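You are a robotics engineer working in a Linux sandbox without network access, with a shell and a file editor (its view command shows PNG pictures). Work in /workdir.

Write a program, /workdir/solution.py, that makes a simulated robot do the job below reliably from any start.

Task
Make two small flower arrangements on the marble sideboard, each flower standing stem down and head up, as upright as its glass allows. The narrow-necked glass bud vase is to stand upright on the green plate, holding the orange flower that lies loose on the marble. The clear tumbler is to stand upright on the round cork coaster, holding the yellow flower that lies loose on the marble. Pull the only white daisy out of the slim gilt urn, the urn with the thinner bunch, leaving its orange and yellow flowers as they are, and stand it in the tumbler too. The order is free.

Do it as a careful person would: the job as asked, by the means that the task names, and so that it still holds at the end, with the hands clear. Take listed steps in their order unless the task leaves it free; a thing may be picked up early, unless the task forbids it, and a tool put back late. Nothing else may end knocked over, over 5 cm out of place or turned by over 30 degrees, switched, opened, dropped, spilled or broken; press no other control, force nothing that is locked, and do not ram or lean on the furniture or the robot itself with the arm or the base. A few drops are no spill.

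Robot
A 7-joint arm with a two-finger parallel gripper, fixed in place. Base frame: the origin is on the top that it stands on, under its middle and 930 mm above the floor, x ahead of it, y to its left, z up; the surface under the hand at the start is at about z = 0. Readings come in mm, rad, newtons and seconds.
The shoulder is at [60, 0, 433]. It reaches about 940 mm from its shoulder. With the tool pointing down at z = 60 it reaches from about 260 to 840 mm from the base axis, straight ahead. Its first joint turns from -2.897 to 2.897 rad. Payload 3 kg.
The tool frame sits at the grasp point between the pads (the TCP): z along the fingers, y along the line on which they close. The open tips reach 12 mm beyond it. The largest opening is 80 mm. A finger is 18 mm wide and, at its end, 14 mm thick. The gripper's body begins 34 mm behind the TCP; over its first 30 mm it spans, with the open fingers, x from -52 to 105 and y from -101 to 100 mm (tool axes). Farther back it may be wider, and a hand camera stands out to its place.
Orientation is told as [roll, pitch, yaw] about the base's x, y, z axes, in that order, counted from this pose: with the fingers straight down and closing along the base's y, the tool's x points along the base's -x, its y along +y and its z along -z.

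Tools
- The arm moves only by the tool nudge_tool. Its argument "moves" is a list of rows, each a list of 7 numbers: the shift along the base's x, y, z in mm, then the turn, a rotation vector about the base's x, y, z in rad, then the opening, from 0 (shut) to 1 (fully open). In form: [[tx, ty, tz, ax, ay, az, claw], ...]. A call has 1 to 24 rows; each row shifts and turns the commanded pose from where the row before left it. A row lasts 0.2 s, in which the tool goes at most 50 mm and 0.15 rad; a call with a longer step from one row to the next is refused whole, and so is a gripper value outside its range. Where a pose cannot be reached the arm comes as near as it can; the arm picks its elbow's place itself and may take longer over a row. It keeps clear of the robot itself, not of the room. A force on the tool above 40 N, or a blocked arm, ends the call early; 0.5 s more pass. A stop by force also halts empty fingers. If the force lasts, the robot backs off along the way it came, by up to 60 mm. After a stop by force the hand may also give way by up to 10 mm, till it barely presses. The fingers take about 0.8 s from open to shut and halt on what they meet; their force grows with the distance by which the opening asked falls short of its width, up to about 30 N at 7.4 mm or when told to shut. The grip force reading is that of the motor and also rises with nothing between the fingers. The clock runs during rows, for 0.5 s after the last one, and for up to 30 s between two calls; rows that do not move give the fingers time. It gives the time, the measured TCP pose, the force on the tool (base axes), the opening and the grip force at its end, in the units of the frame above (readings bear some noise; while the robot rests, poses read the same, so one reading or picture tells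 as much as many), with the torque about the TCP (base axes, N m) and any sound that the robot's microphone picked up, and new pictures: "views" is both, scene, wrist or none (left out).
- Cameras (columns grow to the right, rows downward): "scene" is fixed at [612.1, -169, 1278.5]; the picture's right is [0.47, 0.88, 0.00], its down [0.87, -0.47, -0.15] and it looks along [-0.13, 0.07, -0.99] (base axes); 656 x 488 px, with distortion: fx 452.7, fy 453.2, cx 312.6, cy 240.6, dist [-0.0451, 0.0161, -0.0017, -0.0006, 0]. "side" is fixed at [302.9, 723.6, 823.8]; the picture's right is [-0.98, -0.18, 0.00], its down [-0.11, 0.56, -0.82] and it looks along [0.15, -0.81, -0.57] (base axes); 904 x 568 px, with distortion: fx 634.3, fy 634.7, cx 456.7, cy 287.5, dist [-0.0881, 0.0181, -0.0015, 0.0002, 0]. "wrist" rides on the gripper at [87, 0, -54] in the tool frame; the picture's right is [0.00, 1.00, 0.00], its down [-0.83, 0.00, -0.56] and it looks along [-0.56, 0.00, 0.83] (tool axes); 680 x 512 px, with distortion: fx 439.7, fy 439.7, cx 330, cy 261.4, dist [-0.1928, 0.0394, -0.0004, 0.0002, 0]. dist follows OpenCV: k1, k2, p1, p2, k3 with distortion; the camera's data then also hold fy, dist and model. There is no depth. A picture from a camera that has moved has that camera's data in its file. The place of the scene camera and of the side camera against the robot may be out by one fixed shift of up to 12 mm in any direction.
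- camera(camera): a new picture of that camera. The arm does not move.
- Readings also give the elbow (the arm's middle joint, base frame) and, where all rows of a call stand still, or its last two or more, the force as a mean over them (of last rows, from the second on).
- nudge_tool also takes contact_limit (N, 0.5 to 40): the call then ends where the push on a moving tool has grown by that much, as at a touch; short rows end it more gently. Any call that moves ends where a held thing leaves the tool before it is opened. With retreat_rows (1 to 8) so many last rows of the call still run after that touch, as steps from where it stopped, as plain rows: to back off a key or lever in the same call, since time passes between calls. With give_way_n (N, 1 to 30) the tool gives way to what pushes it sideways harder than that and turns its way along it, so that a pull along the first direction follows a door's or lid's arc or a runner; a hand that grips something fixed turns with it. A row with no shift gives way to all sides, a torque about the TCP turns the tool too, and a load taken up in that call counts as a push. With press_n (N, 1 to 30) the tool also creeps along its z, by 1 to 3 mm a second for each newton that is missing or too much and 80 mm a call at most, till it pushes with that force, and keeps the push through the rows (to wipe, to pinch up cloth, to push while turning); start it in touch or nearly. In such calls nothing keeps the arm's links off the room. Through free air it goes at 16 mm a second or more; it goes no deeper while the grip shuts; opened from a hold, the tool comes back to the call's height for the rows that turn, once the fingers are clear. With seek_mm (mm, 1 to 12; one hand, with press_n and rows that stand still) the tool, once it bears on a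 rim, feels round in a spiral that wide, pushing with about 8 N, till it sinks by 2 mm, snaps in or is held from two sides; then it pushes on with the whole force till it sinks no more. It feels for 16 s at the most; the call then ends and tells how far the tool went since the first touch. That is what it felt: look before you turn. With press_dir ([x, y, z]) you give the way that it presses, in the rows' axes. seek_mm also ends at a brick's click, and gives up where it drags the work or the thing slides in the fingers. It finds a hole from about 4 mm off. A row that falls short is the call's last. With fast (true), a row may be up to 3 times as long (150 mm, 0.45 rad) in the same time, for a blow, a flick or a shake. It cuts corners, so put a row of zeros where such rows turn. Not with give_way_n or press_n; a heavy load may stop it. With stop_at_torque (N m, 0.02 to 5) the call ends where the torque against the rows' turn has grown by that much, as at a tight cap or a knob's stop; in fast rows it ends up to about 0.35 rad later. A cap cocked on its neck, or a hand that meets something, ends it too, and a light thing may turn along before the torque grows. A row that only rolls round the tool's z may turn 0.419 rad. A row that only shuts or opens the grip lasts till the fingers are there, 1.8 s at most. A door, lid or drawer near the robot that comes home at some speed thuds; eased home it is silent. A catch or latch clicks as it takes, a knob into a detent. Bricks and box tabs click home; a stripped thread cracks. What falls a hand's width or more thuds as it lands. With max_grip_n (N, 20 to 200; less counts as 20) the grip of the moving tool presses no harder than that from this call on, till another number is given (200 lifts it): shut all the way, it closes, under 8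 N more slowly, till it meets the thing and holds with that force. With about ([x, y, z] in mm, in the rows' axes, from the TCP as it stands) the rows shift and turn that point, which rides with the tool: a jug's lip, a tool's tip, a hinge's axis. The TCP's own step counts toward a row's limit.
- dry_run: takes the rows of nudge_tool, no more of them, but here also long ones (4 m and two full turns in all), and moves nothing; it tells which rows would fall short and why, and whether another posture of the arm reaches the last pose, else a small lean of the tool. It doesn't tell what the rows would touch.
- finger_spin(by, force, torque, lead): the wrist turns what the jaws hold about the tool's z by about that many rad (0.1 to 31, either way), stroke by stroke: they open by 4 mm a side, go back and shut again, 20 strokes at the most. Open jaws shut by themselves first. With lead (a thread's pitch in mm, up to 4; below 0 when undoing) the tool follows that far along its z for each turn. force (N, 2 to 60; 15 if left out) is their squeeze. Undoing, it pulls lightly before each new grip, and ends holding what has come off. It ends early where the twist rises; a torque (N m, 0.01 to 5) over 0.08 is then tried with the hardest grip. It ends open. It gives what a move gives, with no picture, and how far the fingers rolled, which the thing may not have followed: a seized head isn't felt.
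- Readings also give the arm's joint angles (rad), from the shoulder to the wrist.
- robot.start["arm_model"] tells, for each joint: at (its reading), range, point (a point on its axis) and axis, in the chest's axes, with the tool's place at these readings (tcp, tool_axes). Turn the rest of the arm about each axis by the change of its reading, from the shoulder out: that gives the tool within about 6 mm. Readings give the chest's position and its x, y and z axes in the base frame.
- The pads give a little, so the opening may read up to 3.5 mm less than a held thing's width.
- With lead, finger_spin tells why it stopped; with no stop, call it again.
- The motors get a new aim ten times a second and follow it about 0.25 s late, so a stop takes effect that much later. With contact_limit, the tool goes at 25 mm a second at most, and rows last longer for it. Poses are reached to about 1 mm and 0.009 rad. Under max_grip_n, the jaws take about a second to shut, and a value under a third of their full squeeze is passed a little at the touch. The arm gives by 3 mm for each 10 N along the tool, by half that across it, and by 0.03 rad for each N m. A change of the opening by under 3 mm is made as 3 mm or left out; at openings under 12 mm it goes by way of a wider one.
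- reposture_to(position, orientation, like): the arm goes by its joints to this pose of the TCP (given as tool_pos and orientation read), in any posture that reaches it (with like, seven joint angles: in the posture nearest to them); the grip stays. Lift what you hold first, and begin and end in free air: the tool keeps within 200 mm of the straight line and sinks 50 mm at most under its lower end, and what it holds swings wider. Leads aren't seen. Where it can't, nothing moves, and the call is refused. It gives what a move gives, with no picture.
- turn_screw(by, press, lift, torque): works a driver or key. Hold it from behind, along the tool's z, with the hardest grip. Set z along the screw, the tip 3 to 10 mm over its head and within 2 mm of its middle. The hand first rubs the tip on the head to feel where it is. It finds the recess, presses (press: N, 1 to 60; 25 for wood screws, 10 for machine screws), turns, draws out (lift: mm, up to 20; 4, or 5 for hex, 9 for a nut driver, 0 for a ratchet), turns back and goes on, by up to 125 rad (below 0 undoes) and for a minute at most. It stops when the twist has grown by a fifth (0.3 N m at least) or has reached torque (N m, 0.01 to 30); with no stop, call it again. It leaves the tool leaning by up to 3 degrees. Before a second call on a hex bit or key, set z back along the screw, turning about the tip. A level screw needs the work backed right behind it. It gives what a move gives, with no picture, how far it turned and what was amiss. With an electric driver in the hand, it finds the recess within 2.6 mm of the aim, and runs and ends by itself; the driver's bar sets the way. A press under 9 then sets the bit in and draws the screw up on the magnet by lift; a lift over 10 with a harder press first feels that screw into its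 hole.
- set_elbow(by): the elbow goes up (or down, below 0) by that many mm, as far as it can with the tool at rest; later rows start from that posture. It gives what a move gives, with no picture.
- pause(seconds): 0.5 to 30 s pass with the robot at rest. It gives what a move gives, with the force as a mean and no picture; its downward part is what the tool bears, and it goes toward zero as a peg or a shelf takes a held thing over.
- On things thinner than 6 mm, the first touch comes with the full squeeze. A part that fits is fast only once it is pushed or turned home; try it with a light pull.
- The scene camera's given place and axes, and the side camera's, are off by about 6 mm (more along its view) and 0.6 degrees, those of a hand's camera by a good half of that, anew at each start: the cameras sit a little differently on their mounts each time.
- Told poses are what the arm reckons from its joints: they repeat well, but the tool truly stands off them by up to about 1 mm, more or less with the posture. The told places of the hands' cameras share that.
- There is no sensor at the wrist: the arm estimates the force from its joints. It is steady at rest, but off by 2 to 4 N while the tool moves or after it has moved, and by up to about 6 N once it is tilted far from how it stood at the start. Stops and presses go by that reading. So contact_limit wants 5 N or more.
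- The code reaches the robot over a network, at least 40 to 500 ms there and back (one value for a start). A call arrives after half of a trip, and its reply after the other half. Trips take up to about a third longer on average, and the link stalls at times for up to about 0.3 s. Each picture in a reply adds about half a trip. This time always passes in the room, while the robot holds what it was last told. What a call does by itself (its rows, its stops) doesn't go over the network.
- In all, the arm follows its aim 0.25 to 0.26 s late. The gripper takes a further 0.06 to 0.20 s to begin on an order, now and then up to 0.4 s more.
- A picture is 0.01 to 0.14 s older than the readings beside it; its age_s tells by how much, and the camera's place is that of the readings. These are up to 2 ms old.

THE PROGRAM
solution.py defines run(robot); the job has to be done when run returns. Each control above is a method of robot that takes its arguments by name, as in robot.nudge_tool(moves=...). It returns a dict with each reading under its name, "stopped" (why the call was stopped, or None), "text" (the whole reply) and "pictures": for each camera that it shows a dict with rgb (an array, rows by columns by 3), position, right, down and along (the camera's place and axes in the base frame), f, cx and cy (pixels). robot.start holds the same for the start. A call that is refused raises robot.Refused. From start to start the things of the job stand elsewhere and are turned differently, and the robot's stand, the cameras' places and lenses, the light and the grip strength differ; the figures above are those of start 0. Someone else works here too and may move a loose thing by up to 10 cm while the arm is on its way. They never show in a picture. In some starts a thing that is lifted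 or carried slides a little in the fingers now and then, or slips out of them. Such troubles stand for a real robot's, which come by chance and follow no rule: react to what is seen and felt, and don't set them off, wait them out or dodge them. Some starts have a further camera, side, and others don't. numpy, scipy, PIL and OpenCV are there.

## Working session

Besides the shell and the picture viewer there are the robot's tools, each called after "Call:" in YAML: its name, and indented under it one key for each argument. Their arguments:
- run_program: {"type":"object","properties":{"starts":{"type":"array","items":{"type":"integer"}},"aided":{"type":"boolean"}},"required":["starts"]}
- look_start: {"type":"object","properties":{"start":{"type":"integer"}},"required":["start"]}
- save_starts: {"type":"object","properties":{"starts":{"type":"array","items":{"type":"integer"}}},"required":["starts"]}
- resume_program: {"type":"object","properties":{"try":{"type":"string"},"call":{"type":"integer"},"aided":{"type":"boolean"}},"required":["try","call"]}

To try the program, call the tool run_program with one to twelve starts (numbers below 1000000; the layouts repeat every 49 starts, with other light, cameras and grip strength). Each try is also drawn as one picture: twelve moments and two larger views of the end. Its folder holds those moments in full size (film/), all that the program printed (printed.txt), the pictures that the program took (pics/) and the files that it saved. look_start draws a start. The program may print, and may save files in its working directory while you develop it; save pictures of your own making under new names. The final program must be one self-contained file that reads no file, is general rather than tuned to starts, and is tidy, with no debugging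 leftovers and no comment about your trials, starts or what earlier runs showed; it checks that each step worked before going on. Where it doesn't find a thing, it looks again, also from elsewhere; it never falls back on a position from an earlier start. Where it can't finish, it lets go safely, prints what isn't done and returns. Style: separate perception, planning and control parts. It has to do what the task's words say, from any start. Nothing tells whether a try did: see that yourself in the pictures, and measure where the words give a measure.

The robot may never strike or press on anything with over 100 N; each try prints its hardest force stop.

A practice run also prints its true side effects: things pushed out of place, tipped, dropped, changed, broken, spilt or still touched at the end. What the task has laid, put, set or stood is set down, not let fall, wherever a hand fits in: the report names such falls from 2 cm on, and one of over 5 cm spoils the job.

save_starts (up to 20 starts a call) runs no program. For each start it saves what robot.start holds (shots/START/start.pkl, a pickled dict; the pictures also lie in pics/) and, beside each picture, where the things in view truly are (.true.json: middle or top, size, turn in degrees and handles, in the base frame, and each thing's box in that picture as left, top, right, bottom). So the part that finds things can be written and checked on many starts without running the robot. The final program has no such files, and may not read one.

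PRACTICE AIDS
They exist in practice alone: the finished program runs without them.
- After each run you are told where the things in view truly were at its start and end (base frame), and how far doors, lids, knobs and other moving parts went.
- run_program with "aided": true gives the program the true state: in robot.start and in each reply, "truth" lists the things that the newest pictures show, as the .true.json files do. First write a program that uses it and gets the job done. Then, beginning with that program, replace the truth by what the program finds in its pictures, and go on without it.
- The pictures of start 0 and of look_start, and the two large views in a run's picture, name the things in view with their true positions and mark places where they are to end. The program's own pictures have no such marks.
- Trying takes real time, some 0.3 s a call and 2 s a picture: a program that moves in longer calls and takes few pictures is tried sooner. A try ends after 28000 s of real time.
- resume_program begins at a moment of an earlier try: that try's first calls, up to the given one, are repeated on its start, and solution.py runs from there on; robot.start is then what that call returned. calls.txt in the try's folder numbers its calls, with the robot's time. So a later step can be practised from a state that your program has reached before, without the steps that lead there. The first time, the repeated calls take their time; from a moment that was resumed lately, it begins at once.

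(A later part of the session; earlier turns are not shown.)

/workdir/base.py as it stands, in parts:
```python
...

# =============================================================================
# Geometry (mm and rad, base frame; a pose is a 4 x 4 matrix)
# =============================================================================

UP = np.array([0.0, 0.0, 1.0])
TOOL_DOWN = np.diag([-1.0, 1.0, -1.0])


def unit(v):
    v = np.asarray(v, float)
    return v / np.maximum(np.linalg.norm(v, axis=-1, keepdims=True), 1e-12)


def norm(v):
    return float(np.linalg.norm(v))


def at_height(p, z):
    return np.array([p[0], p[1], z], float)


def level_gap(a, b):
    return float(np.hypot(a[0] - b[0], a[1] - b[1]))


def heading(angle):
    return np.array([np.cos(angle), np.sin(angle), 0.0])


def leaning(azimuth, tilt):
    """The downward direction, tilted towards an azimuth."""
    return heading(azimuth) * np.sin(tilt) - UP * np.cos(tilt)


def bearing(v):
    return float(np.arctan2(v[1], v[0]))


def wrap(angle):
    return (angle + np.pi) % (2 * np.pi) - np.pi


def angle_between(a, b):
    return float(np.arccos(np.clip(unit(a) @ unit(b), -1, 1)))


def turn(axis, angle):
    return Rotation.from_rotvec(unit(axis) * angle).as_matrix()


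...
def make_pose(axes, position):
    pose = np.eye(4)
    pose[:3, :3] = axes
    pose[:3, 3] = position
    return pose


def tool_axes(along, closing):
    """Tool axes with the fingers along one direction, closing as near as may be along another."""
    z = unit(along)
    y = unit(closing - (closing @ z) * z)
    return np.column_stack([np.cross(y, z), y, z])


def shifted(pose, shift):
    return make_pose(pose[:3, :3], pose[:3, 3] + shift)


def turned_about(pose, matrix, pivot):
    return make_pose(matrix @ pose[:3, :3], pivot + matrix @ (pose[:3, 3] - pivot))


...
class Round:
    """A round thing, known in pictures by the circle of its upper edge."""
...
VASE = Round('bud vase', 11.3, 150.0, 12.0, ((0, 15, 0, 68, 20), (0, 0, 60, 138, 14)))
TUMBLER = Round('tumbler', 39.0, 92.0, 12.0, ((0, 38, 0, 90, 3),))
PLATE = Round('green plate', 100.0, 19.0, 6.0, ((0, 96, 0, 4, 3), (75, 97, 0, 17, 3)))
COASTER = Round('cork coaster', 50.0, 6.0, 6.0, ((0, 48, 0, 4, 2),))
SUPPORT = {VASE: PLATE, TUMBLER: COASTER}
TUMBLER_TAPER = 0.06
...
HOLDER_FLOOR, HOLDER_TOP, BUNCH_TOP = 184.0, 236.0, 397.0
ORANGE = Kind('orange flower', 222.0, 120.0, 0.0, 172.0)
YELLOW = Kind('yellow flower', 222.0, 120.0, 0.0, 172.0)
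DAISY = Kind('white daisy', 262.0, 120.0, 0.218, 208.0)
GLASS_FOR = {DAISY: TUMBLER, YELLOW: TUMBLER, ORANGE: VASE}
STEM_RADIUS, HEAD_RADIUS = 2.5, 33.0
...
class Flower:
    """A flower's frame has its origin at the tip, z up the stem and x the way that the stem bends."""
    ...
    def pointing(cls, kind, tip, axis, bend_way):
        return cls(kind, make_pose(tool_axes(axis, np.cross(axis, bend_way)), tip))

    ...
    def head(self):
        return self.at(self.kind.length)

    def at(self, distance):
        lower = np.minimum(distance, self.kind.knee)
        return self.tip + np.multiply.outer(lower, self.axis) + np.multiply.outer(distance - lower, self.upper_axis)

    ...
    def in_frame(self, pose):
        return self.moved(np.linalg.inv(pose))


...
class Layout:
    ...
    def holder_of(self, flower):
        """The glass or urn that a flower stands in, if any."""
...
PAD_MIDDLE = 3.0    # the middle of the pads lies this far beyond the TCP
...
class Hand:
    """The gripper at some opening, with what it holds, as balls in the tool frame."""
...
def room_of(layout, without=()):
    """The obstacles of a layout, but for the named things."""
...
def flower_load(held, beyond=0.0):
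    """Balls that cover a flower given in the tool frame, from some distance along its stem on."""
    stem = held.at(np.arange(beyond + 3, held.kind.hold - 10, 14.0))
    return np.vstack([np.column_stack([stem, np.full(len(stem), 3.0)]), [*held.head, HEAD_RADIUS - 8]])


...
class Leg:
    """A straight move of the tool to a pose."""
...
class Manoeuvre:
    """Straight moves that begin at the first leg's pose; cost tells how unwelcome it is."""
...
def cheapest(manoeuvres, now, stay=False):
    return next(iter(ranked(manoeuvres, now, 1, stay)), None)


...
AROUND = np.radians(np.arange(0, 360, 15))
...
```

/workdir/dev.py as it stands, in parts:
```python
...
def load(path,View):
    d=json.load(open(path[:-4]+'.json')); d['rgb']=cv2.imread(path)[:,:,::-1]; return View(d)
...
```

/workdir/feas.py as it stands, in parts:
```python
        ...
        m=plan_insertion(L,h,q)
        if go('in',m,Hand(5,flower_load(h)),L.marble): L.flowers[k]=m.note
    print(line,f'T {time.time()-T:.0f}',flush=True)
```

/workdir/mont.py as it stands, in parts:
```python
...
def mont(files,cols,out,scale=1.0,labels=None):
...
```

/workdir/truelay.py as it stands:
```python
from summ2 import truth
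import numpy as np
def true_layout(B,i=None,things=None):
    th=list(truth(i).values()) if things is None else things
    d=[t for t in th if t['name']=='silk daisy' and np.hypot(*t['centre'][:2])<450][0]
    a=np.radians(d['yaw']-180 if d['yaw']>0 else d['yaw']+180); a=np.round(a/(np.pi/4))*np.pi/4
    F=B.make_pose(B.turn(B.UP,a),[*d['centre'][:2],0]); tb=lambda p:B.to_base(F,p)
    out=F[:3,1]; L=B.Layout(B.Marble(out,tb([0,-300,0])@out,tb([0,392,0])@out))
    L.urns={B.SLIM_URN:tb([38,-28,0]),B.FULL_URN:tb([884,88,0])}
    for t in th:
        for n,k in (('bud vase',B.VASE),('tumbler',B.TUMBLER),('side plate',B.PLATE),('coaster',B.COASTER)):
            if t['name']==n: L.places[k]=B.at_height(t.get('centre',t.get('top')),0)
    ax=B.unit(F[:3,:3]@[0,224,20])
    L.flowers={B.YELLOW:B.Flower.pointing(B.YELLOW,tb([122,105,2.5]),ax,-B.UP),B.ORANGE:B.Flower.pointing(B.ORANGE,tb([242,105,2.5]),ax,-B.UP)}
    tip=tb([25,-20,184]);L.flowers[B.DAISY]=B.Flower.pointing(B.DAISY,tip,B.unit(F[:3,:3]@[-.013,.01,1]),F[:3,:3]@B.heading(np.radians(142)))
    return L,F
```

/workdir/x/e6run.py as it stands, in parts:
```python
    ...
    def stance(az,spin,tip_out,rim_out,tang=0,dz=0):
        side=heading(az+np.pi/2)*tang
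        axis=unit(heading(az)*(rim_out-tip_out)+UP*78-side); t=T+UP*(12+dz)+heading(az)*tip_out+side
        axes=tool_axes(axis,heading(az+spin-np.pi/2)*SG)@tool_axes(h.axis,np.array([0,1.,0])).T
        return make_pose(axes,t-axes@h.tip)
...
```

```bash
cd /workdir; grep -v "side plate\|coaster" runs/016_start1/printed.txt | cut -c1-130 | sed -n 1,135p
```

```text
[lookout0] t 9 pos [ 172.8 -257.1  721.9] open 80.0 Fz 0.7
[scene0] t 9 pos [ 172.8 -257.1  721.9] open 80.0 Fz 0.7
[lookout1] t 11 pos [305.3 -54.7 721.4] open 80.0 Fz 0.2
[lookout2] t 20 pos [252.3 180.3 721.1] open 80.0 Fz 2.7
[scene2] t 20 pos [252.3 180.3 721.1] open 80.0 Fz 2.7
[bud vase approach0] t 28 pos [ 508.3 -166.2  193.3] open 63.9 Fz 2.4
[bud vase approach1] t 29 pos [ 498.7 -177.   153.5] open 63.9 Fz 3.1
[bud vase at] t 31 pos [ 488.8 -187.5  131.7] open 63.9 Fz 2.4
[bud vase shut] t 33 pos [ 488.5 -186.4  131.9] open 19.5 Fz 1.0
      in hand bud vase: [-31.   -0.2  47.8] tilt 0 at [ 487. -188.   75.]
[bud vase lifted] t 34 pos [ 488.1 -186.9  152.5] open 19.5 Fz -1.2
      in hand bud vase: [-30.6  -0.8  47.6] tilt 0 at [ 487. -189.   96.]
[bud vase over] t 38 pos [713.9 -15.2 171.8] open 19.5 Fz 0.2
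      in hand bud vase: [-30.8  -0.4  47.7] tilt 0 at [713. -17. 115.]
   touch 5.7142055119420725
[bud vase down] t 42 pos [714.1 -16.3 137.5] open 19.5 Fz 2.0
      in hand bud vase: [-30.9  -0.7  47.3] tilt 0 at [713. -18.  81.]
[bud vase left] t 46 pos [732.7   4.8 199.1] open 64.5 Fz 1.0
[tumbler approach0] t 56 pos [864.8 -84.2 150. ] open 36.3 Fz 2.0
[tumbler approach1] t 57 pos [874.2 -76.2 112. ] open 36.3 Fz 3.9
[tumbler at] t 59 pos [874.5 -76.4  82.4] open 36.3 Fz 2.1
[tumbler shut] t 61 pos [874.6 -76.3  83.2] open 5.0 Fz 1.3
      in hand tumbler: [-14.9  34.7  36.4] tilt 0 at [ 902. -101.   46.]
[tumbler lifted] t 62 pos [874.7 -76.6 102.9] open 5.0 Fz -2.1
      in hand tumbler: [-13.9  35.2  36.4] tilt 0 at [ 903. -101.   66.]
[tumbler over] t 66 pos [ 656.1 -222.2  123.2] open 5.0 Fz 0.1
      in hand tumbler: [-14.5  35.1  36.7] tilt 0 at [ 692. -233.   86.]
   touch 6.49454454448119
[tumbler down] t 70 pos [ 655.  -222.2   89.8] open 5.0 Fz -0.6
      in hand tumbler: [-15.2  34.5  36.7] tilt 0 at [ 690. -233.   52.]
[tumbler left] t 74 pos [ 648.8 -234.5  156.1] open 36.0 Fz 0.8
[tumbler look0] t 79 pos [ 692.6 -233.4  268.4] open 32.2 Fz 0.4
[tumbler look1] t 85 pos [ 725.6 -253.6  263.8] open 32.2 Fz 3.2
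[white daisy look0] t 91 pos [ 287.8 -275.5  577.9] open 32.2 Fz 3.0
[white daisy look1] t 97 pos [ 327.3 -233.1  563.3] open 32.2 Fz 4.3
[white daisy approach] t 106 pos [ 275.4 -258.6  415.6] open 32.2 Fz 2.7
[white daisy at] t 109 pos [ 246.  -241.   400.6] open 32.2 Fz 2.0
[white daisy shut] t 110 pos [ 246.3 -241.   400.4] open 2.5 Fz 1.8
      in hand silk daisy: [-53.7   4.7  61.8] tilt 1 at [ 239. -234.  319.]
[white daisy lifted] t 116 pos [ 246.1 -240.3  640.2] open 2.2 Fz 0.8
      in hand silk daisy: [-54.3   4.1  62.3] tilt 2 at [ 239. -234.  558.]
[white daisy lifted scene] t 116 pos [ 246.1 -240.3  640.2] open 2.2 Fz 0.8
      in hand silk daisy: [-54.3   4.1  62.3] tilt 2 at [ 239. -234.  558.]
[white daisy above] t 121 pos [ 712.6 -195.1  342.7] open 2.2 Fz 1.1
      in hand silk daisy: [-53.1   4.8  61.9] tilt 13 at [ 696. -221.  267.]
[white daisy above scene] t 121 pos [ 712.6 -195.1  342.7] open 2.2 Fz 1.1
      in hand silk daisy: [-53.8   5.7  62.7] tilt 13 at [ 695. -221.  266.]
   touch 3.890272172061163
[white daisy down] t 129 pos [ 709.9 -199.2  232.7] open 2.2 Fz 4.2
      in hand silk daisy: [-54.1   4.6  62. ] tilt 9 at [ 697. -220.  154.]
[white daisy left] t 133 pos [ 736.3 -134.2  234.1] open 32.2 Fz 0.8
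[white daisy check0] t 139 pos [758.3 -42.5 360.5] open 32.2 Fz 1.6
[white daisy check1] t 147 pos [625.8 -14.8 331.5] open 32.2 Fz 0.9
[tumbler look0] t 150 pos [ 637.8 -158.9  242.3] open 32.2 Fz 0.2
[tumbler look1] t 154 pos [ 638.8 -117.   211.4] open 32.2 Fz 1.0
[yellow flower look] t 158 pos [397.2  31.6 255.9] open 32.2 Fz 2.2
[yellow flower approach] t 165 pos [359.7  34.5  90.1] open 32.2 Fz 3.5
[yellow flower at] t 168 pos [360.2  41.7  20.5] open 32.2 Fz 2.1
[yellow flower shut] t 170 pos [360.3  41.5  20.7] open 1.6 Fz 1.5
      in hand yellow flower: [57.9 -0.7  2.8] tilt 85 at [361. -16.  13.]
[yellow flower lifted] t 173 pos [359.6  41.2  90.3] open 1.6 Fz 0.5
      in hand yellow flower: [57.7 -0.4  2.9] tilt 84 at [360. -16.  82.]
[yellow flower lifted scene] t 173 pos [359.6  41.2  90.3] open 1.6 Fz 0.5
      in hand yellow flower: [57.7 -0.4  2.9] tilt 84 at [360. -16.  82.]
[yellow flower above] t 186 pos [ 641.2 -216.9  295.7] open 1.6 Fz 2.0
      in hand yellow flower: [60.3  0.6 -1. ] tilt 11 at [ 655. -219.  237.]
[yellow flower above scene] t 186 pos [ 641.2 -216.9  295.7] open 1.6 Fz 2.0
      in hand yellow flower: [60.3  0.6 -1. ] tilt 11 at [ 655. -219.  237.]
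   touch 7.412292163616122
[yellow flower down] t 195 pos [ 650.  -219.   191.2] open 1.6 Fz 3.1
      CHANGED silk daisy: [ 696. -221.  155.] -> [ 759. -277.  107.] tilt 44 yaw -83.0 -> 19.0
      in hand yellow flower: [60.4  0.2  1.4] tilt 3 at [ 655. -221.  131.]
[yellow flower left] t 199 pos [ 614.1 -157.7  189.6] open 32.5 Fz 0.5
      CHANGED yellow flower: [ 655. -221.  131.] -> [ 655. -256.  109.] tilt 40 yaw 51.0 -> 14.0
[yellow flower check0] t 204 pos [758.6 -41.1 360.7] open 32.5 Fz -0.5
[yellow flower check1] t 211 pos [625.8 -14.  331.9] open 32.5 Fz 1.1
[bud vase look0] t 215 pos [714.2 -17.6 326.1] open 32.5 Fz 2.4
[bud vase look1] t 222 pos [752.5 -17.9 322.2] open 32.5 Fz 1.9
[orange flower look] t 229 pos [517.5  31.3 256. ] open 32.5 Fz 3.4
[orange flower approach] t 232 pos [480.1  34.7  90.6] open 32.5 Fz 1.7
[orange flower at] t 236 pos [479.7  40.5  19.9] open 32.5 Fz 0.8
[orange flower shut] t 238 pos [479.7  40.5  19.9] open 1.2 Fz 0.9
      in hand orange flower: [56.9 -0.3  2. ] tilt 85 at [480. -16.  13.]
[orange flower lifted] t 241 pos [480.   41.5  90.6] open 1.2 Fz 0.4
      in hand orange flower: [56.9  0.   1.7] tilt 85 at [480. -15.  84.]
[orange flower lifted scene] t 241 pos [480.   41.5  90.6] open 1.2 Fz 0.4
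      in hand orange flower: [56.9  0.   2.7] tilt 85 at [480. -15.  83.]
[orange flower above] t 254 pos [710.  -16.4 356. ] open 1.6 Fz 1.7
      in hand orange flower: [61.  -0.2 -5.4] tilt 9 at [705. -14. 295.]
[orange flower above scene] t 254 pos [710.  -16.4 356. ] open 1.6 Fz 1.7
      in hand orange flower: [61.  -0.2 -5.4] tilt 9 at [705. -14. 295.]
   touch None
[orange flower down] t 265 pos [710.8 -16.4 184.1] open 1.6 Fz 3.0
      CHANGED bud vase: [712. -18.  81.] -> [719. -26.  81.] tilt 0 yaw 87.0 -> 90.0
      in hand orange flower: [61.1 -0.5 -7.6] tilt 10 at [704. -13. 123.]
[orange flower left] t 269 pos [649.4  17.5 189.7] open 32.5 Fz -0.2
      CHANGED orange flower: [704. -13. 123.] -> [703. -11. 119.] tilt 11 yaw 55.0 -> 55.0
[orange flower check0] t 278 pos [644.9 172.1 360. ] open 32.5 Fz 0.9
[orange flower check1] t 286 pos [758.1 165.8 372.2] open 32.5 Fz 0.5
[lookout0] t 297 pos [ 173.5 -256.6  721.8] open 32.5 Fz 1.9
[scene0] t 297 pos [ 173.5 -256.6  721.8] open 32.5 Fz 1.9
[lookout1] t 301 pos [305.2 -56.  721.6] open 32.5 Fz 1.7
[lookout2] t 310 pos [251.9 180.4 721.6] open 32.5 Fz 1.6
[scene2] t 310 pos [251.9 180.4 721.6] open 32.5 Fz 1.6
```

```bash
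cd /workdir; grep -v "side plate\|coaster" runs/016_start2/printed.txt | cut -c1-130 | grep -v "^\[.*look\|scene" | sed -n 1,110p
```

```text
[bud vase approach0] t 33 pos [ 275.4 -445.6  193.3] open 64.0 Fz -0.7
[bud vase approach1] t 35 pos [ 261.6 -444.2  152.6] open 64.0 Fz -0.7
[bud vase at] t 38 pos [ 245.9 -445.5  132.6] open 64.0 Fz -1.1
[bud vase shut] t 40 pos [ 246.2 -445.5  132.8] open 19.0 Fz -1.0
      in hand bud vase: [-32.3   0.5  48. ] tilt 0 at [ 245. -445.   75.]
[bud vase lifted] t 42 pos [ 246.6 -444.4  152.1] open 19.0 Fz -2.9
      in hand bud vase: [-32.1   0.5  48.4] tilt 0 at [ 245. -444.   94.]
[bud vase over] t 48 pos [ 588.5 -460.9  173.3] open 19.0 Fz -2.5
      in hand bud vase: [-32.4   0.9  48.5] tilt 1 at [ 587. -461.  115.]
   touch 7.222779722829505
[bud vase down] t 53 pos [ 589.1 -460.7  140. ] open 19.0 Fz -2.7
      in hand bud vase: [-33.3   2.3  48.7] tilt 0 at [ 587. -460.   81.]
[bud vase left] t 58 pos [ 608.  -439.3  199.3] open 63.7 Fz -2.3
[tumbler approach0] t 66 pos [ 487.4 -634.5  151.6] open 35.9 Fz -1.0
[tumbler approach1] t 68 pos [ 483.7 -640.5  113. ] open 35.9 Fz -2.1
[tumbler at] t 71 pos [ 482.5 -640.9   83. ] open 35.9 Fz 2.5
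[tumbler shut] t 73 pos [ 482.8 -640.9   83.5] open 3.9 Fz 2.4
      in hand tumbler: [ -8.4 -32.7  38.6] tilt 0 at [ 506. -667.   46.]
[tumbler lifted] t 75 pos [ 482.5 -641.6  102.7] open 3.9 Fz -2.8
      in hand tumbler: [ -8.3 -33.2  38.7] tilt 0 at [ 506. -668.   65.]
[tumbler over] t 78 pos [ 340.3 -594.6  123.7] open 3.9 Fz -2.7
      in hand tumbler: [ -8.4 -33.   39. ] tilt 0 at [ 364. -621.   86.]
   touch 5.707119172681837
[tumbler down] t 83 pos [ 340.2 -595.4   89.3] open 3.9 Fz -2.9
      in hand tumbler: [ -8.1 -33.5  38.4] tilt 0 at [ 364. -622.   52.]
[tumbler left] t 88 pos [ 344.  -588.1  158.4] open 35.9 Fz -1.5
[white daisy approach] t 124 pos [  42.8 -343.   415.1] open 31.7 Fz -1.2
[white daisy at] t 127 pos [  39.2 -309.6  401.7] open 31.7 Fz 0.5
[white daisy shut] t 130 pos [  38.8 -308.5  401.6] open 2.1 Fz -0.2
      in hand silk daisy: [-55.3   3.8  62.1] tilt 1 at [  41. -299.  319.]
[white daisy lifted] t 137 pos [  39.3 -308.9  639. ] open 2.3 Fz -0.7
      in hand silk daisy: [-54.5   2.3  62. ] tilt 1 at [  40. -299.  557.]
      in hand silk daisy: [-54.5   2.3  62. ] tilt 1 at [  40. -299.  557.]
[white daisy above] t 145 pos [ 400.8 -599.4  344.5] open 2.3 Fz -1.6
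      in hand silk daisy: [-56.5   2.7  63.9] tilt 14 at [ 373. -613.  265.]
      in hand silk daisy: [-56.5   2.7  63.9] tilt 14 at [ 373. -613.  265.]
   touch 5.998710014576048
[white daisy down] t 156 pos [ 396.5 -601.7  236.1] open 2.3 Fz -0.6
      in hand silk daisy: [-56.3   2.8  63.4] tilt 9 at [ 374. -612.  155.]
[white daisy left] t 161 pos [ 457.4 -566.9  235.6] open 32.2 Fz -2.0
      CHANGED silk daisy: [ 374. -612.  155.] -> [ 371. -609.  155.] tilt 10 yaw -112.0 -> -114.0
[white daisy check0] t 166 pos [ 494.9 -467.8  360.8] open 32.2 Fz -0.8
[white daisy check1] t 175 pos [ 545.5 -568.3  371.8] open 32.2 Fz -0.3
[yellow flower approach] t 208 pos [ 314.9 -194.2   90.3] open 32.2 Fz -0.5
[yellow flower at] t 212 pos [ 319.3 -189.7   20.4] open 32.2 Fz -0.2
[yellow flower shut] t 214 pos [ 319.5 -189.7   20.5] open 1.3 Fz -0.2
      in hand yellow flower: [58.3 -0.5  2.3] tilt 85 at [ 279. -231.   13.]
[yellow flower lifted] t 219 pos [ 320.  -189.7   91.2] open 1.3 Fz -1.3
      in hand yellow flower: [57.9 -0.8  2.1] tilt 85 at [ 280. -231.   84.]
      in hand yellow flower: [58.  -0.8  3.1] tilt 85 at [ 280. -231.   83.]
[yellow flower above] t 233 pos [ 329.2 -583.1  295.9] open 1.3 Fz -0.3
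      in hand yellow flower: [56.8  0.5  1.5] tilt 12 at [ 339. -594.  241.]
      in hand yellow flower: [56.8  0.5  1.5] tilt 12 at [ 339. -594.  241.]
   touch 9.861862830171209
[yellow flower down] t 244 pos [ 335.  -589.1  193.3] open 1.3 Fz -0.2
      CHANGED silk daisy: [ 371. -609.  155.] -> [ 347. -575.  138.] tilt 23 yaw -114.0 -> 171.0
      in hand yellow flower: [62.5  0.6  0.5] tilt 3 at [ 339. -593.  131.]
[yellow flower left] t 249 pos [ 334.9 -519.2  189.2] open 32.2 Fz 0.2
      CHANGED silk daisy: [ 347. -575.  138.] -> [ 384. -536.  125.] tilt 33 yaw 171.0 -> 122.0
      CHANGED yellow flower: [ 339. -593.  131.] -> [ 321. -636.  110.] tilt 41 yaw 3.0 -> -24.0
[yellow flower check0] t 254 pos [ 529.2 -465.2  331.7] open 32.2 Fz -0.9
      CHANGED tumbler: [ 363. -620.   52.] -> [ 395. -577.   52.] tilt 11 yaw -59.0 -> -74.0
      CHANGED silk daisy: [ 384. -536.  125.] -> [ 474. -542.   92.] tilt 48 yaw 122.0 -> 71.0
      CHANGED yellow flower: [ 321. -636.  110.] -> [ 374. -535.  104.] tilt 46 yaw -24.0 -> 51.0
[yellow flower check1] t 263 pos [ 400.8 -422.9  360.8] open 32.2 Fz -0.7
[orange flower approach] t 289 pos [ 399.9 -278.7   90.5] open 32.2 Fz -0.6
[orange flower at] t 293 pos [ 404.1 -274.5   21. ] open 32.2 Fz -0.8
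[orange flower shut] t 296 pos [ 404.2 -274.7   20.6] open 1.3 Fz -0.5
      in hand orange flower: [57.4  1.3  2.6] tilt 85 at [ 363. -314.   13.]
[orange flower lifted] t 300 pos [ 403.5 -274.2   90.5] open 1.3 Fz -1.3
      in hand orange flower: [57.2  0.5  2.6] tilt 85 at [ 363. -314.   83.]
      in hand orange flower: [57.2  0.5  2.6] tilt 85 at [ 363. -314.   83.]
[orange flower above] t 308 pos [ 584.4 -459.1  356.7] open 1.3 Fz -0.7
      in hand orange flower: [57.7 -1.7  1. ] tilt 0 at [ 585. -461.  299.]
      CHANGED yellow flower: [ 374. -535.  104.] -> [ 371. -538.  104.] tilt 44 yaw 51.0 -> 8.0
      in hand orange flower: [57.7 -1.7  1. ] tilt 0 at [ 585. -461.  299.]
   touch 5.554240055819403
[orange flower down] t 321 pos [ 585.8 -459.9  189.2] open 1.3 Fz 4.3
      in hand orange flower: [57.2 -1.2  0.8] tilt 0 at [ 586. -461.  132.]
[orange flower left] t 326 pos [ 517.  -441.7  190. ] open 32.2 Fz 0.4
      CHANGED silk daisy: [ 474. -542.   93.] -> [ 475. -549.   93.] tilt 48 yaw 71.0 -> 57.0
      CHANGED orange flower: [ 586. -461.  132.] -> [ 589. -462.  133.] tilt 3 yaw 72.0 -> 72.0
[orange flower check0] t 333 pos [ 396.5 -392.7  360.5] open 32.2 Fz -1.5
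[orange flower check1] t 341 pos [ 623.3 -215.5  302.6] open 32.2 Fz 0.0
```

```bash
cd /workdir; cat > lg.py <<'EOF'
import pickle,glob,json,numpy as np,cv2,os
def read(run):
    """log entries of a run with their picture files"""
    log=pickle.load(open(f'{run}/log.pkl','rb'))
    files=[f for f in sorted(glob.glob(f'{run}/pics/*.png'),key=lambda f:int(os.path.basename(f).split('_')[0])) if not os.path.basename(f).startswith('000')]
    assert len(files)>=len(log),(run,len(files),len(log))
    for e,f in zip(log,files):
        e['file']=f; assert e['camera'] in f
    return log
def pick(run,*labels):
    L=read(run); return [e for l in labels for e in L if e['label']==l]
if __name__=='__main__':
    import sys
    from mont import mont
    out,cols,scale=sys.argv[1],int(sys.argv[2]),float(sys.argv[3]); runs=[a for a in sys.argv[4:] if a.startswith('runs/')]; labels=[a for a in sys.argv[4:] if not a.startswith('runs/')]
    es=[e for r in runs for e in pick(r,*labels)]
    mont([e['file'] for e in es],cols,out,scale,[e['file'].split('/')[1][4:]+' '+e['label'] for e in es])
EOF
ls runs/016_start1 | head; python3 lg.py v/m1.png 3 0.8 runs/016_start1 runs/016_start2 "white daisy shut" "white daisy above" "yellow flower above scene"; python3 - <<'EOF'
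import json,numpy as np
P=[]
for i in range(60):
    d=json.load(open(f'/workdir/shots/{i}/pics/000_scene.json'));P.append([*d['position'],*d['along'],d['f']])
P=np.array(P);np.set_printoptions(precision=2,suppress=True);print(P.min(0),P.max(0));print(P[:14])
EOF
```

```text
calls.txt
film
film.png
log.pkl
pics
printed.txt
solution.py
[  73.1  -737.2  1162.9    -0.42   -0.36   -1.    356.9 ] [ 821.1   603.9  1331.9     0.14    0.35   -0.9   649.6 ]
[[ 612.1  -169.   1278.5    -0.13    0.07   -0.99  452.7 ]
 [ 587.4  -142.4  1251.2    -0.17    0.02   -0.98  362.  ]
 [ 230.1  -487.2  1272.4    -0.03    0.15   -0.99  468.6 ]
 [ 724.8  -197.7  1259.8    -0.32    0.1    -0.94  378.8 ]
 [ 655.7  -274.   1225.     -0.28    0.18   -0.94  427.9 ]
 [ 604.4  -205.   1162.9    -0.37   -0.18   -0.91  539.9 ]
 [ 578.2  -304.5  1253.3    -0.18    0.21   -0.96  567.9 ]
 [ 117.5  -588.5  1259.2     0.07    0.25   -0.97  577.1 ]
 [ 319.9   288.5  1272.2     0.02   -0.36   -0.93  511.4 ]
 [  84.2  -521.3  1285.8     0.14    0.2    -0.97  503.9 ]
 [ 194.8  -527.2  1262.6    -0.04    0.17   -0.98  409.  ]
 [ 201.8  -672.7  1217.6     0.02    0.32   -0.95  566.6 ]
 [ 626.1  -203.6  1273.3    -0.24    0.11   -0.97  425.3 ]
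 [ 727.7  -179.7  1233.3    -0.26    0.05   -0.97  486.2 ]]
```

View /workdir/v/m1.png

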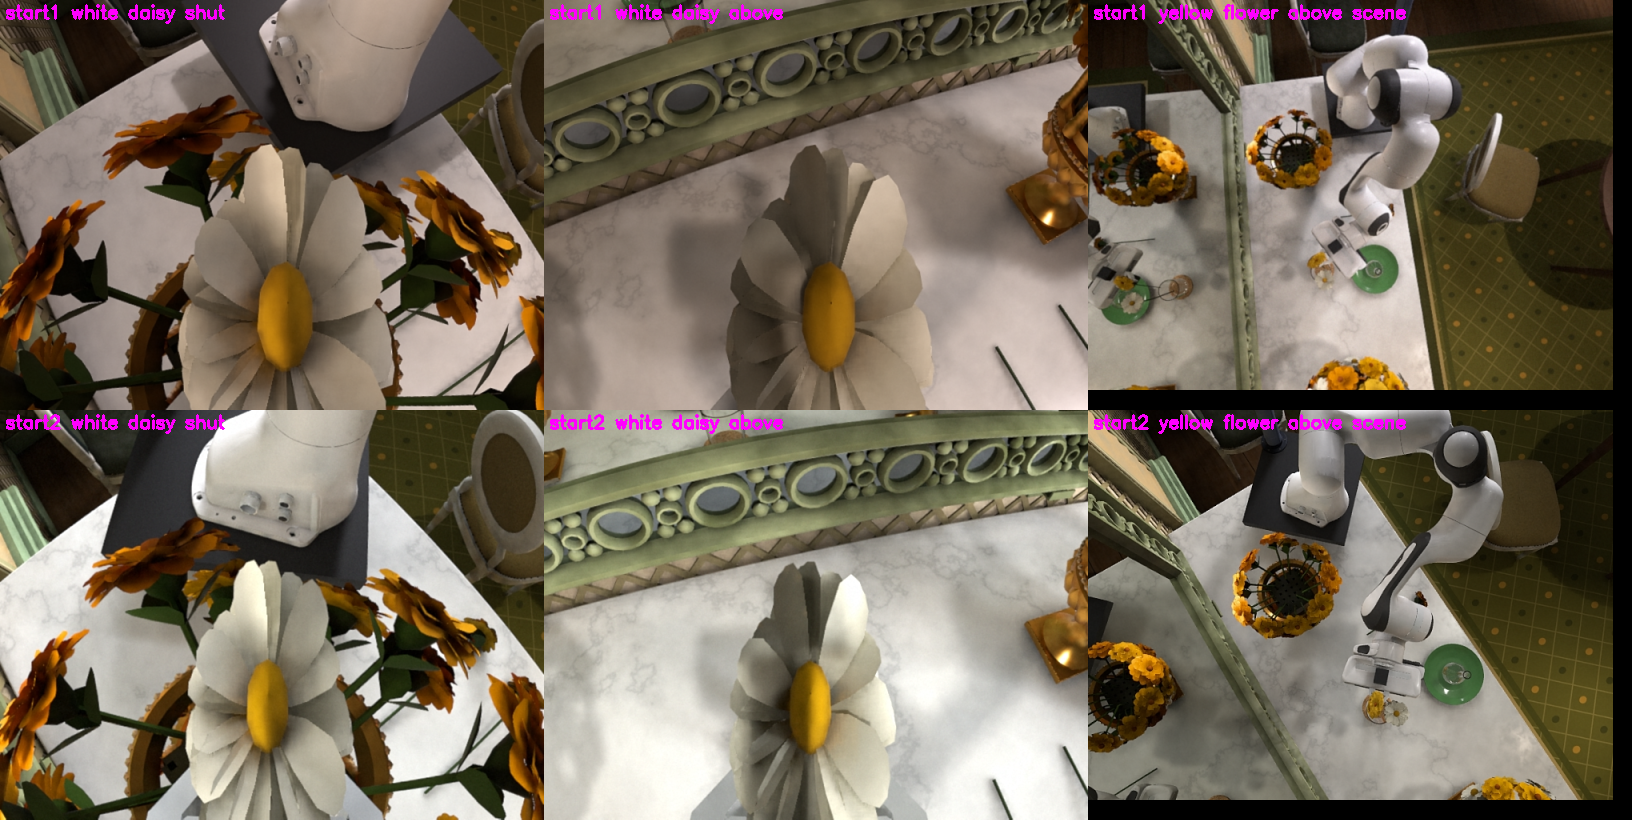

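```bash
cd /workdir; python3 - <<'EOF'
p='src/36_moves.py';s=open(p).read()
a=s.index("# =============================================================================\n# Planning: moving a flower")
s=s[:a]+'''# =============================================================================
# Planning: moving a flower
# =============================================================================

STEM_OPENING, HEAD_OPENING = 32.0, 64.0
DAISY_HOLD_IN_URN = 218.0

# How far from the tumbler's axis a stem stands at the floor and at the rim. A flower stays up only
# with its tip near the wall that it rests on, and the daisy only with its bend turned inward.
TUMBLER_STANCE = {YELLOW: (27.5, 34.3), DAISY: (19.5, 34.3)}
SPLAY = 0.1     # extra lean on the way down, which keeps two heads apart


@dataclass
class Stance:
    """A flower as it is to stand, and the way from its glass's axis to the wall that it rests on."""
    flower: Flower
    out: np.ndarray
    cost: float = 0.0


def stem_grip(flower, distance, axes):
    return make_pose(axes, flower.at(distance) - axes[:, 2] * PAD_MIDDLE)


def stem_picks(layout, flower):
    """Picks of a flower that lies, or leans in a glass, with the camera on the side of its head.

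    Legs: before the stem, at it, and two by which the flower comes free.
    """
    glass, stem = layout.holder_of(flower), flower.upper_axis
    room, hand = room_of(layout, [flower.kind]), Hand(STEM_OPENING, near_top=glass is None)
    square = tool_axes(-np.cross(stem, np.cross(UP, stem)), np.cross(stem, UP))
    rolls = np.radians([0, 12, -12, 24, -24]) if glass is None else wrap(AROUND)
    options = []
    for pitch in np.radians([0, 10, -10, 20]):
        for roll in rolls:
            for nearer in (0.0, 10.0):
                axes = turn(stem, roll) @ turn(square[:, 1], -pitch) @ square
                grip = stem_grip(flower, flower.kind.hold - nearer, axes)
                full = Hand(5.0, flower_load(flower.in_frame(grip)), near_top=True)
                if glass is None:
                    half_way, free = UP * 35, UP * 70
                else:
                    half_way = flower.axis * (glass.height - glass.floor - 12) / flower.axis[2] + UP * 3
                    free = half_way + UP * 45
                legs = [Leg(shifted(grip, -axes[:, 2] * 70), room, hand), Leg(grip, room, hand),
                        Leg(shifted(grip, half_way), room, hand), Leg(shifted(grip, free), room, full)]
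                cost = 12 * pitch ** 2 + (8 if glass is None else 1) * roll ** 2 + nearer / 10
                options.append(Manoeuvre(legs, cost))
    return options


def urn_picks(layout, daisy):
    """Picks of the daisy's stem from over the middle of the bunch, with the camera on top.

    Legs: before the stem, at it, drawn out of the holder, above the bunch.
    """
    room, hand = room_of(layout, [DAISY]), Hand(STEM_OPENING)
    options = []
    for aside in np.radians([0, 8, -8, 16, -16, 25, -25]):
        azimuth = bearing(daisy.frame[:3, 0]) + aside
        for pitch in np.radians([30, 34, 38, 42]):
            along = leaning(azimuth, np.pi / 2 - pitch)
            grip = stem_grip(daisy, DAISY_HOLD_IN_URN, tool_axes(along, np.cross(along, daisy.upper_axis)))
            lifts = [HOLDER_TOP - HOLDER_FLOOR + 15, BUNCH_TOP - HOLDER_FLOOR + 25]
            poses = [shifted(grip, -heading(azimuth) * 35 + UP * 14), grip] + [shifted(grip, UP * lift) for lift in lifts]
            options.append(Manoeuvre([Leg(pose, room, hand) for pose in poses], 3 * aside ** 2 + 6 * (pitch - np.radians(30))))
    return options


def stances(layout, held):
    """The ways in which a held flower may stand in its glass; best is a lean in the plane of the pads."""
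    kind, glass = held.kind, GLASS_FOR[held.kind]
    floor = layout.places[glass] + UP * glass.floor
    if glass is VASE:
        return [Stance(Flower.pointing(kind, floor, UP, heading(azimuth)), np.zeros(3)) for azimuth in AROUND]
    others = [f for f in layout.flowers.values() if f.kind is not kind and layout.holder_of(f) is glass]
    at_floor, at_rim = TUMBLER_STANCE[kind]
    in_pads = np.arctan2(held.frame[1, 0], held.frame[1, 1])
    found = []
    for azimuth in AROUND:
        out = heading(azimuth)
        axis = unit(out * (at_rim - at_floor) + UP * (glass.height - glass.floor - 2))
        crowding = sum(1.5 * (np.pi - angle_between(out, at_height(f.at(f.kind.knee) - floor, 0))) ** 2 for f in others)
        for spin in [np.pi] if kind.bend else AROUND[::3]:
            flower = Flower.pointing(kind, floor + out * at_floor, axis, heading(azimuth + spin + (0 if kind.bend else in_pads)))
            found.append(Stance(flower, out, crowding + np.sin(spin) ** 2))
    return found


def insertion(layout, held, stance, rooms=None):
    """Legs: the tip above the glass, low in it, at its place, and two by which the open hand leaves."""
    kind, glass, flower, out = held.kind, GLASS_FOR[held.kind], stance.flower, stance.out
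    room, open_room = rooms or insertion_rooms(layout, kind)
    down = flower.frame @ np.linalg.inv(held.frame)
    rim = flower.at(glass.height - glass.floor)
    low = shifted(turned_about(down, turn(np.cross(UP, out), SPLAY), rim), UP * 14 - out * 6)
    back = -unit(at_height(down[:3, 2], 0))
    full, upper = Hand(5.0, flower_load(held), True), Hand(5.0, flower_load(held, kind.hold))
    legs = [Leg(shifted(low, UP * (glass.height - glass.floor + 10)), open_room, full), Leg(low, open_room, full),
            Leg(down, room, upper), Leg(shifted(down, back * 55), room, Hand(STEM_OPENING)),
            Leg(shifted(down, back * 75 + UP * 130), room, Hand(HEAD_OPENING))]
    return Manoeuvre(legs, stance.cost, stance)


def insertion_rooms(layout, kind):
    return room_of(layout, [kind]), room_of(layout, [kind, GLASS_FOR[kind], PLATE, COASTER])


def plan_insertion(layout, held, now):
    rooms = insertion_rooms(layout, held.kind)
    return cheapest([insertion(layout, held, stance, rooms) for stance in stances(layout, held)], now)


'''
open(p,'w').write(s)
p='src/15_things.py';s=open(p).read()
s=s.replace("GLASS_FOR = {DAISY: TUMBLER, YELLOW: TUMBLER, ORANGE: VASE}","GLASS_FOR = {YELLOW: TUMBLER, DAISY: TUMBLER, ORANGE: VASE}")
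s=s.replace("SUPPORT = {VASE","SWAY = Round('room that a flower may fall into', 0.0, 0.0, 0.0, ((0, 150, 130, 240, 45),))\nSUPPORT = {VASE")
open(p,'w').write(s)
EOF
sed -i 's/L.flowers\[k\]=m.note/L.flowers[k]=m.note.flower; line+=f"({np.degrees(bearing(m.note.out)):.0f},{m.note.out@m.poses[2][:3,2]:.1f})"/' feas.py
cat src/[0-4]*.py > base.py; python3 feas.py -v 0; (python3 feas.py $(seq 0 24) > f1.txt &  python3 feas.py $(seq 25 48) > f2.txt; wait); cat f1.txt f2.txt | sed 's/start//; s/vase.*yell/ y/'
```

```text
    bud vase cost 1.0 arm 61 hand 34 jm 0.77 q4 2.22 az -120 tilt 55 way 2 1.4 t 0.3 1.2
       carry cost 0.1 arm 50 hand 31 jm 0.67 q4 1.12 az -120 tilt 55 h 40
    tumbler cost 1.7 arm 39 hand 38 jm 0.28 q4 1.08 az -57 tilt 45 way 6 2.2 t 0.4 1.3
       carry cost 0.5 arm 42 hand 57 jm 0.33 q4 1.13 az -57 tilt 45 h 40
    yellow cost 0.5 arm 53 hand 31 jm 0.39 q4 2.36 az 90 tilt 5 way 4 3.2 t 0.1 1.4
    in cost 1.0 arm 43 hand 33 jm 0.77 q4 1.98 az -60 tilt 79 way 6 5.2 t 0.2 0.2
    white cost 2.1 arm 56 hand 21 jm 0.59 q4 1.89 az 150 tilt 48 way 3 2.6 t 0.0 1.3
    in cost 1.0 arm 47 hand 30 jm 0.37 q4 2.39 az -53 tilt 65 way 6 4.5 t 0.1 1.1
    orange cost 0.8 arm 53 hand 23 jm 0.51 q4 2.41 az 90 tilt 5 way 3 4.0 t 0.0 1.4
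    in cost 0.9 arm 48 hand 21 jm 0.72 q4 2.11 az -45 tilt 90 way 6 3.5 t 0.1 0.1
start 0: vase 1.0 h40 tumb 1.7 h40 yell 0.5 in 1.0(-60,1.0) whit 2.1 in 1.0(120,-0.9) oran 0.8 in 0.9(0,0.0) T 9
 0:  y 0.5 in 1.0(-60,1.0) whit 2.1 in 1.0(120,-0.9) oran 0.8 in 0.9(0,0.0) T 9
 1:  y 0.4 in 0.6(-60,1.0) whit 2.1 in 0.6(105,-0.9) oran 0.4 in 0.8(0,0.0) T 8
 2:  y 0.4 in 0.5(75,-1.0) whit 2.2 in NONE oran 0.4 in 0.8(0,0.0) T 7
 3:  y 3.0 in 0.7(75,-1.0) whit 2.1 in 12.3(0,-0.9) oran 0.9 in 1.0(0,0.0) T 11
 4:  y 2.8 in 0.3(-165,-1.0) whit 2.1 in 8.9(120,-0.9) oran 1.0 in 0.9(0,0.0) T 10
 5:  y 0.4 in 0.5(60,-1.0) whit 2.0 in NONE oran 0.4 in 0.7(0,0.0) T 8
 6:  y 0.3 in 0.5(-90,1.0) whit 2.0 in 0.3(90,-0.9) oran 0.3 in 0.8(0,0.0) T 7
 7:  y 0.4 in 0.5(-120,1.0) whit 2.0 in 0.3(60,-0.9) oran 0.3 in 0.8(0,0.0) T 7
 8:  y 0.5 in 0.6(-75,1.0) whit 2.0 in 0.4(90,-0.9) oran 0.4 in 0.9(0,0.0) T 7
 9:  y 0.4 in 0.5(-105,1.0) whit 2.1 in 0.3(75,-0.9) oran 0.3 in 0.8(0,0.0) T 7
 10:  y 0.4 in 0.6(-105,1.0) whit 2.1 in 0.3(75,-0.9) oran 0.4 in 0.8(0,0.0) T 7
 11:  y 0.4 in 0.7(-90,1.0) whit 2.2 in 0.7(75,-0.9) oran 0.6 in 0.8(0,0.0) T 7
 12:  y 0.4 in 0.6(-120,1.0) whit 2.1 in 0.3(60,-0.9) oran 0.4 in 0.9(0,0.0) T 8
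 13:  y 2.9 in 1.1(-60,1.0) whit 2.0 in 0.7(105,-0.9) oran 1.2 in 1.1(0,0.0) T 8
 14:  y 0.3 in 0.5(-90,1.0) whit 2.1 in 0.5(75,-0.9) oran 0.3 in 0.7(0,0.0) T 7
 15:  y 0.5 in 0.5(-120,1.0) whit 2.1 in 0.4(45,-0.9) oran 0.3 in 0.8(0,0.0) T 7
 16:  y 0.3 in 0.4(-30,1.0) whit 2.1 in 0.4(150,-0.9) oran 0.3 in 0.7(0,0.0) T 7
 17:  y 0.4 in 0.5(105,-1.0) whit 2.1 in NONE oran 0.5 in 0.8(0,0.0) T 7
 18:  y 0.4 in 0.5(-120,1.0) whit 2.1 in 0.4(60,-0.9) oran 0.3 in 0.8(0,0.0) T 7
 19:  y 0.5 in 0.3(-15,1.0) whit 2.1 in 0.8(165,-0.9) oran 0.4 in 0.8(0,0.0) T 7
 20:  y 0.3 in 0.6(-75,1.0) whit 2.0 in 0.4(105,-0.9) oran 0.4 in 0.9(0,0.0) T 8
 21:  y 0.4 in 0.4(45,1.0) whit 2.1 in 0.4(-120,-0.9) oran 0.8 in 0.8(0,0.0) T 9
 22:  y 0.5 in 0.3(15,1.0) whit 2.1 in 0.6(-165,-0.9) oran 0.2 in 0.8(0,0.0) T 7
 23:  y 0.4 in 0.5(75,-1.0) whit 2.1 in NONE oran 0.4 in 0.8(0,0.0) T 8
 24:  y 0.4 in 0.7(-90,1.0) whit 2.1 in 0.7(75,-0.9) oran 2.7 in 0.9(0,0.0) T 8
 25:  y 2.8 in 0.8(105,-1.0) whit 2.1 in NONE oran 1.1 in 1.1(0,0.0) T 10
 26:  y 0.4 in 0.5(-150,1.0) whit 2.1 in 0.3(30,-0.9) oran 0.3 in 0.8(0,0.0) T 7
 27:  y 0.4 in 0.5(-105,1.0) whit 2.1 in 0.4(75,-0.9) oran 0.4 in 0.8(0,0.0) T 7
 28:  y 0.3 in 0.5(-105,1.0) whit 2.1 in 0.3(75,-0.9) oran 0.3 in 0.8(0,0.0) T 7
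 29:  y 0.4 in 0.5(75,-1.0) whit 2.1 in NONE oran 0.4 in 0.7(0,0.0) T 7
 30:  y 0.4 in 0.5(-105,1.0) whit 2.1 in 0.5(60,-0.9) oran 0.3 in 0.8(0,0.0) T 8
 31:  y 0.4 in 0.5(-135,1.0) whit 2.1 in 0.3(45,-0.9) oran 0.3 in 0.8(0,0.0) T 7
 32:  y 0.5 in 0.6(75,-1.0) whit 2.1 in 8.9(0,-0.9) oran 0.4 in 0.8(0,0.0) T 8
 33:  y 3.1 in 1.0(120,-1.0) whit 2.1 in 8.7(-150,-0.9) oran 1.0 in 1.1(0,0.0) T 8
 34:  y 2.8 in 1.0(-60,1.0) whit 2.0 in 0.8(105,-0.9) oran 1.2 in 1.1(0,0.0) T 8
 35:  y 0.4 in 0.6(-105,1.0) whit 2.2 in 0.5(60,-0.9) oran 0.3 in 0.8(0,0.0) T 7
 36:  y 0.4 in 0.5(-150,1.0) whit 2.1 in 0.3(30,-0.9) oran 0.4 in 0.8(0,0.0) T 7
 37:  y 0.5 in 0.6(120,-1.0) whit 2.0 in NONE oran 0.4 in 0.8(0,0.0) T 7
 38:  y 0.4 in 0.5(-120,1.0) whit 2.1 in 0.4(45,-0.9) oran 0.3 in 0.8(0,0.0) T 7
 39:  y 0.4 in 0.5(-120,1.0) whit 2.1 in 0.4(45,-0.9) oran 0.3 in 0.8(0,0.0) T 7
 40:  y 2.8 in 0.7(105,-1.0) whit 2.1 in NONE oran 1.1 in 1.2(0,0.0) T 10
 41:  y 0.5 in 0.5(60,-1.0) whit 2.1 in NONE oran 0.4 in 0.8(0,0.0) T 7
 42:  y 3.1 in 1.8(-45,1.0) whit 2.4 in 1.2(105,-0.9) oran 1.0 in 1.1(0,0.0) T 13
 43:  y 0.5 in 0.6(-45,1.0) whit 2.1 in 0.5(120,-0.9) oran 0.3 in 0.8(0,0.0) T 7
 44:  y 0.4 in 0.7(-90,1.0) whit 2.2 in 0.6(75,-0.9) oran 0.4 in 0.8(0,0.0) T 7
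 45:  y 0.5 in 0.5(-105,1.0) whit 2.1 in 0.3(75,-0.9) oran 0.3 in 0.8(0,0.0) T 7
 46:  y 0.5 in 0.6(-105,1.0) whit 2.1 in 0.4(75,-0.9) oran 0.3 in 0.8(0,0.0) T 7
 47:  y 2.5 in 0.4(135,-1.0) whit 2.2 in NONE oran 0.4 in 0.9(0,0.0) T 14
 48:  y 2.6 in 0.5(150,-1.0) whit 2.1 in NONE oran 0.4 in 0.8(0,0.0) T 7
```

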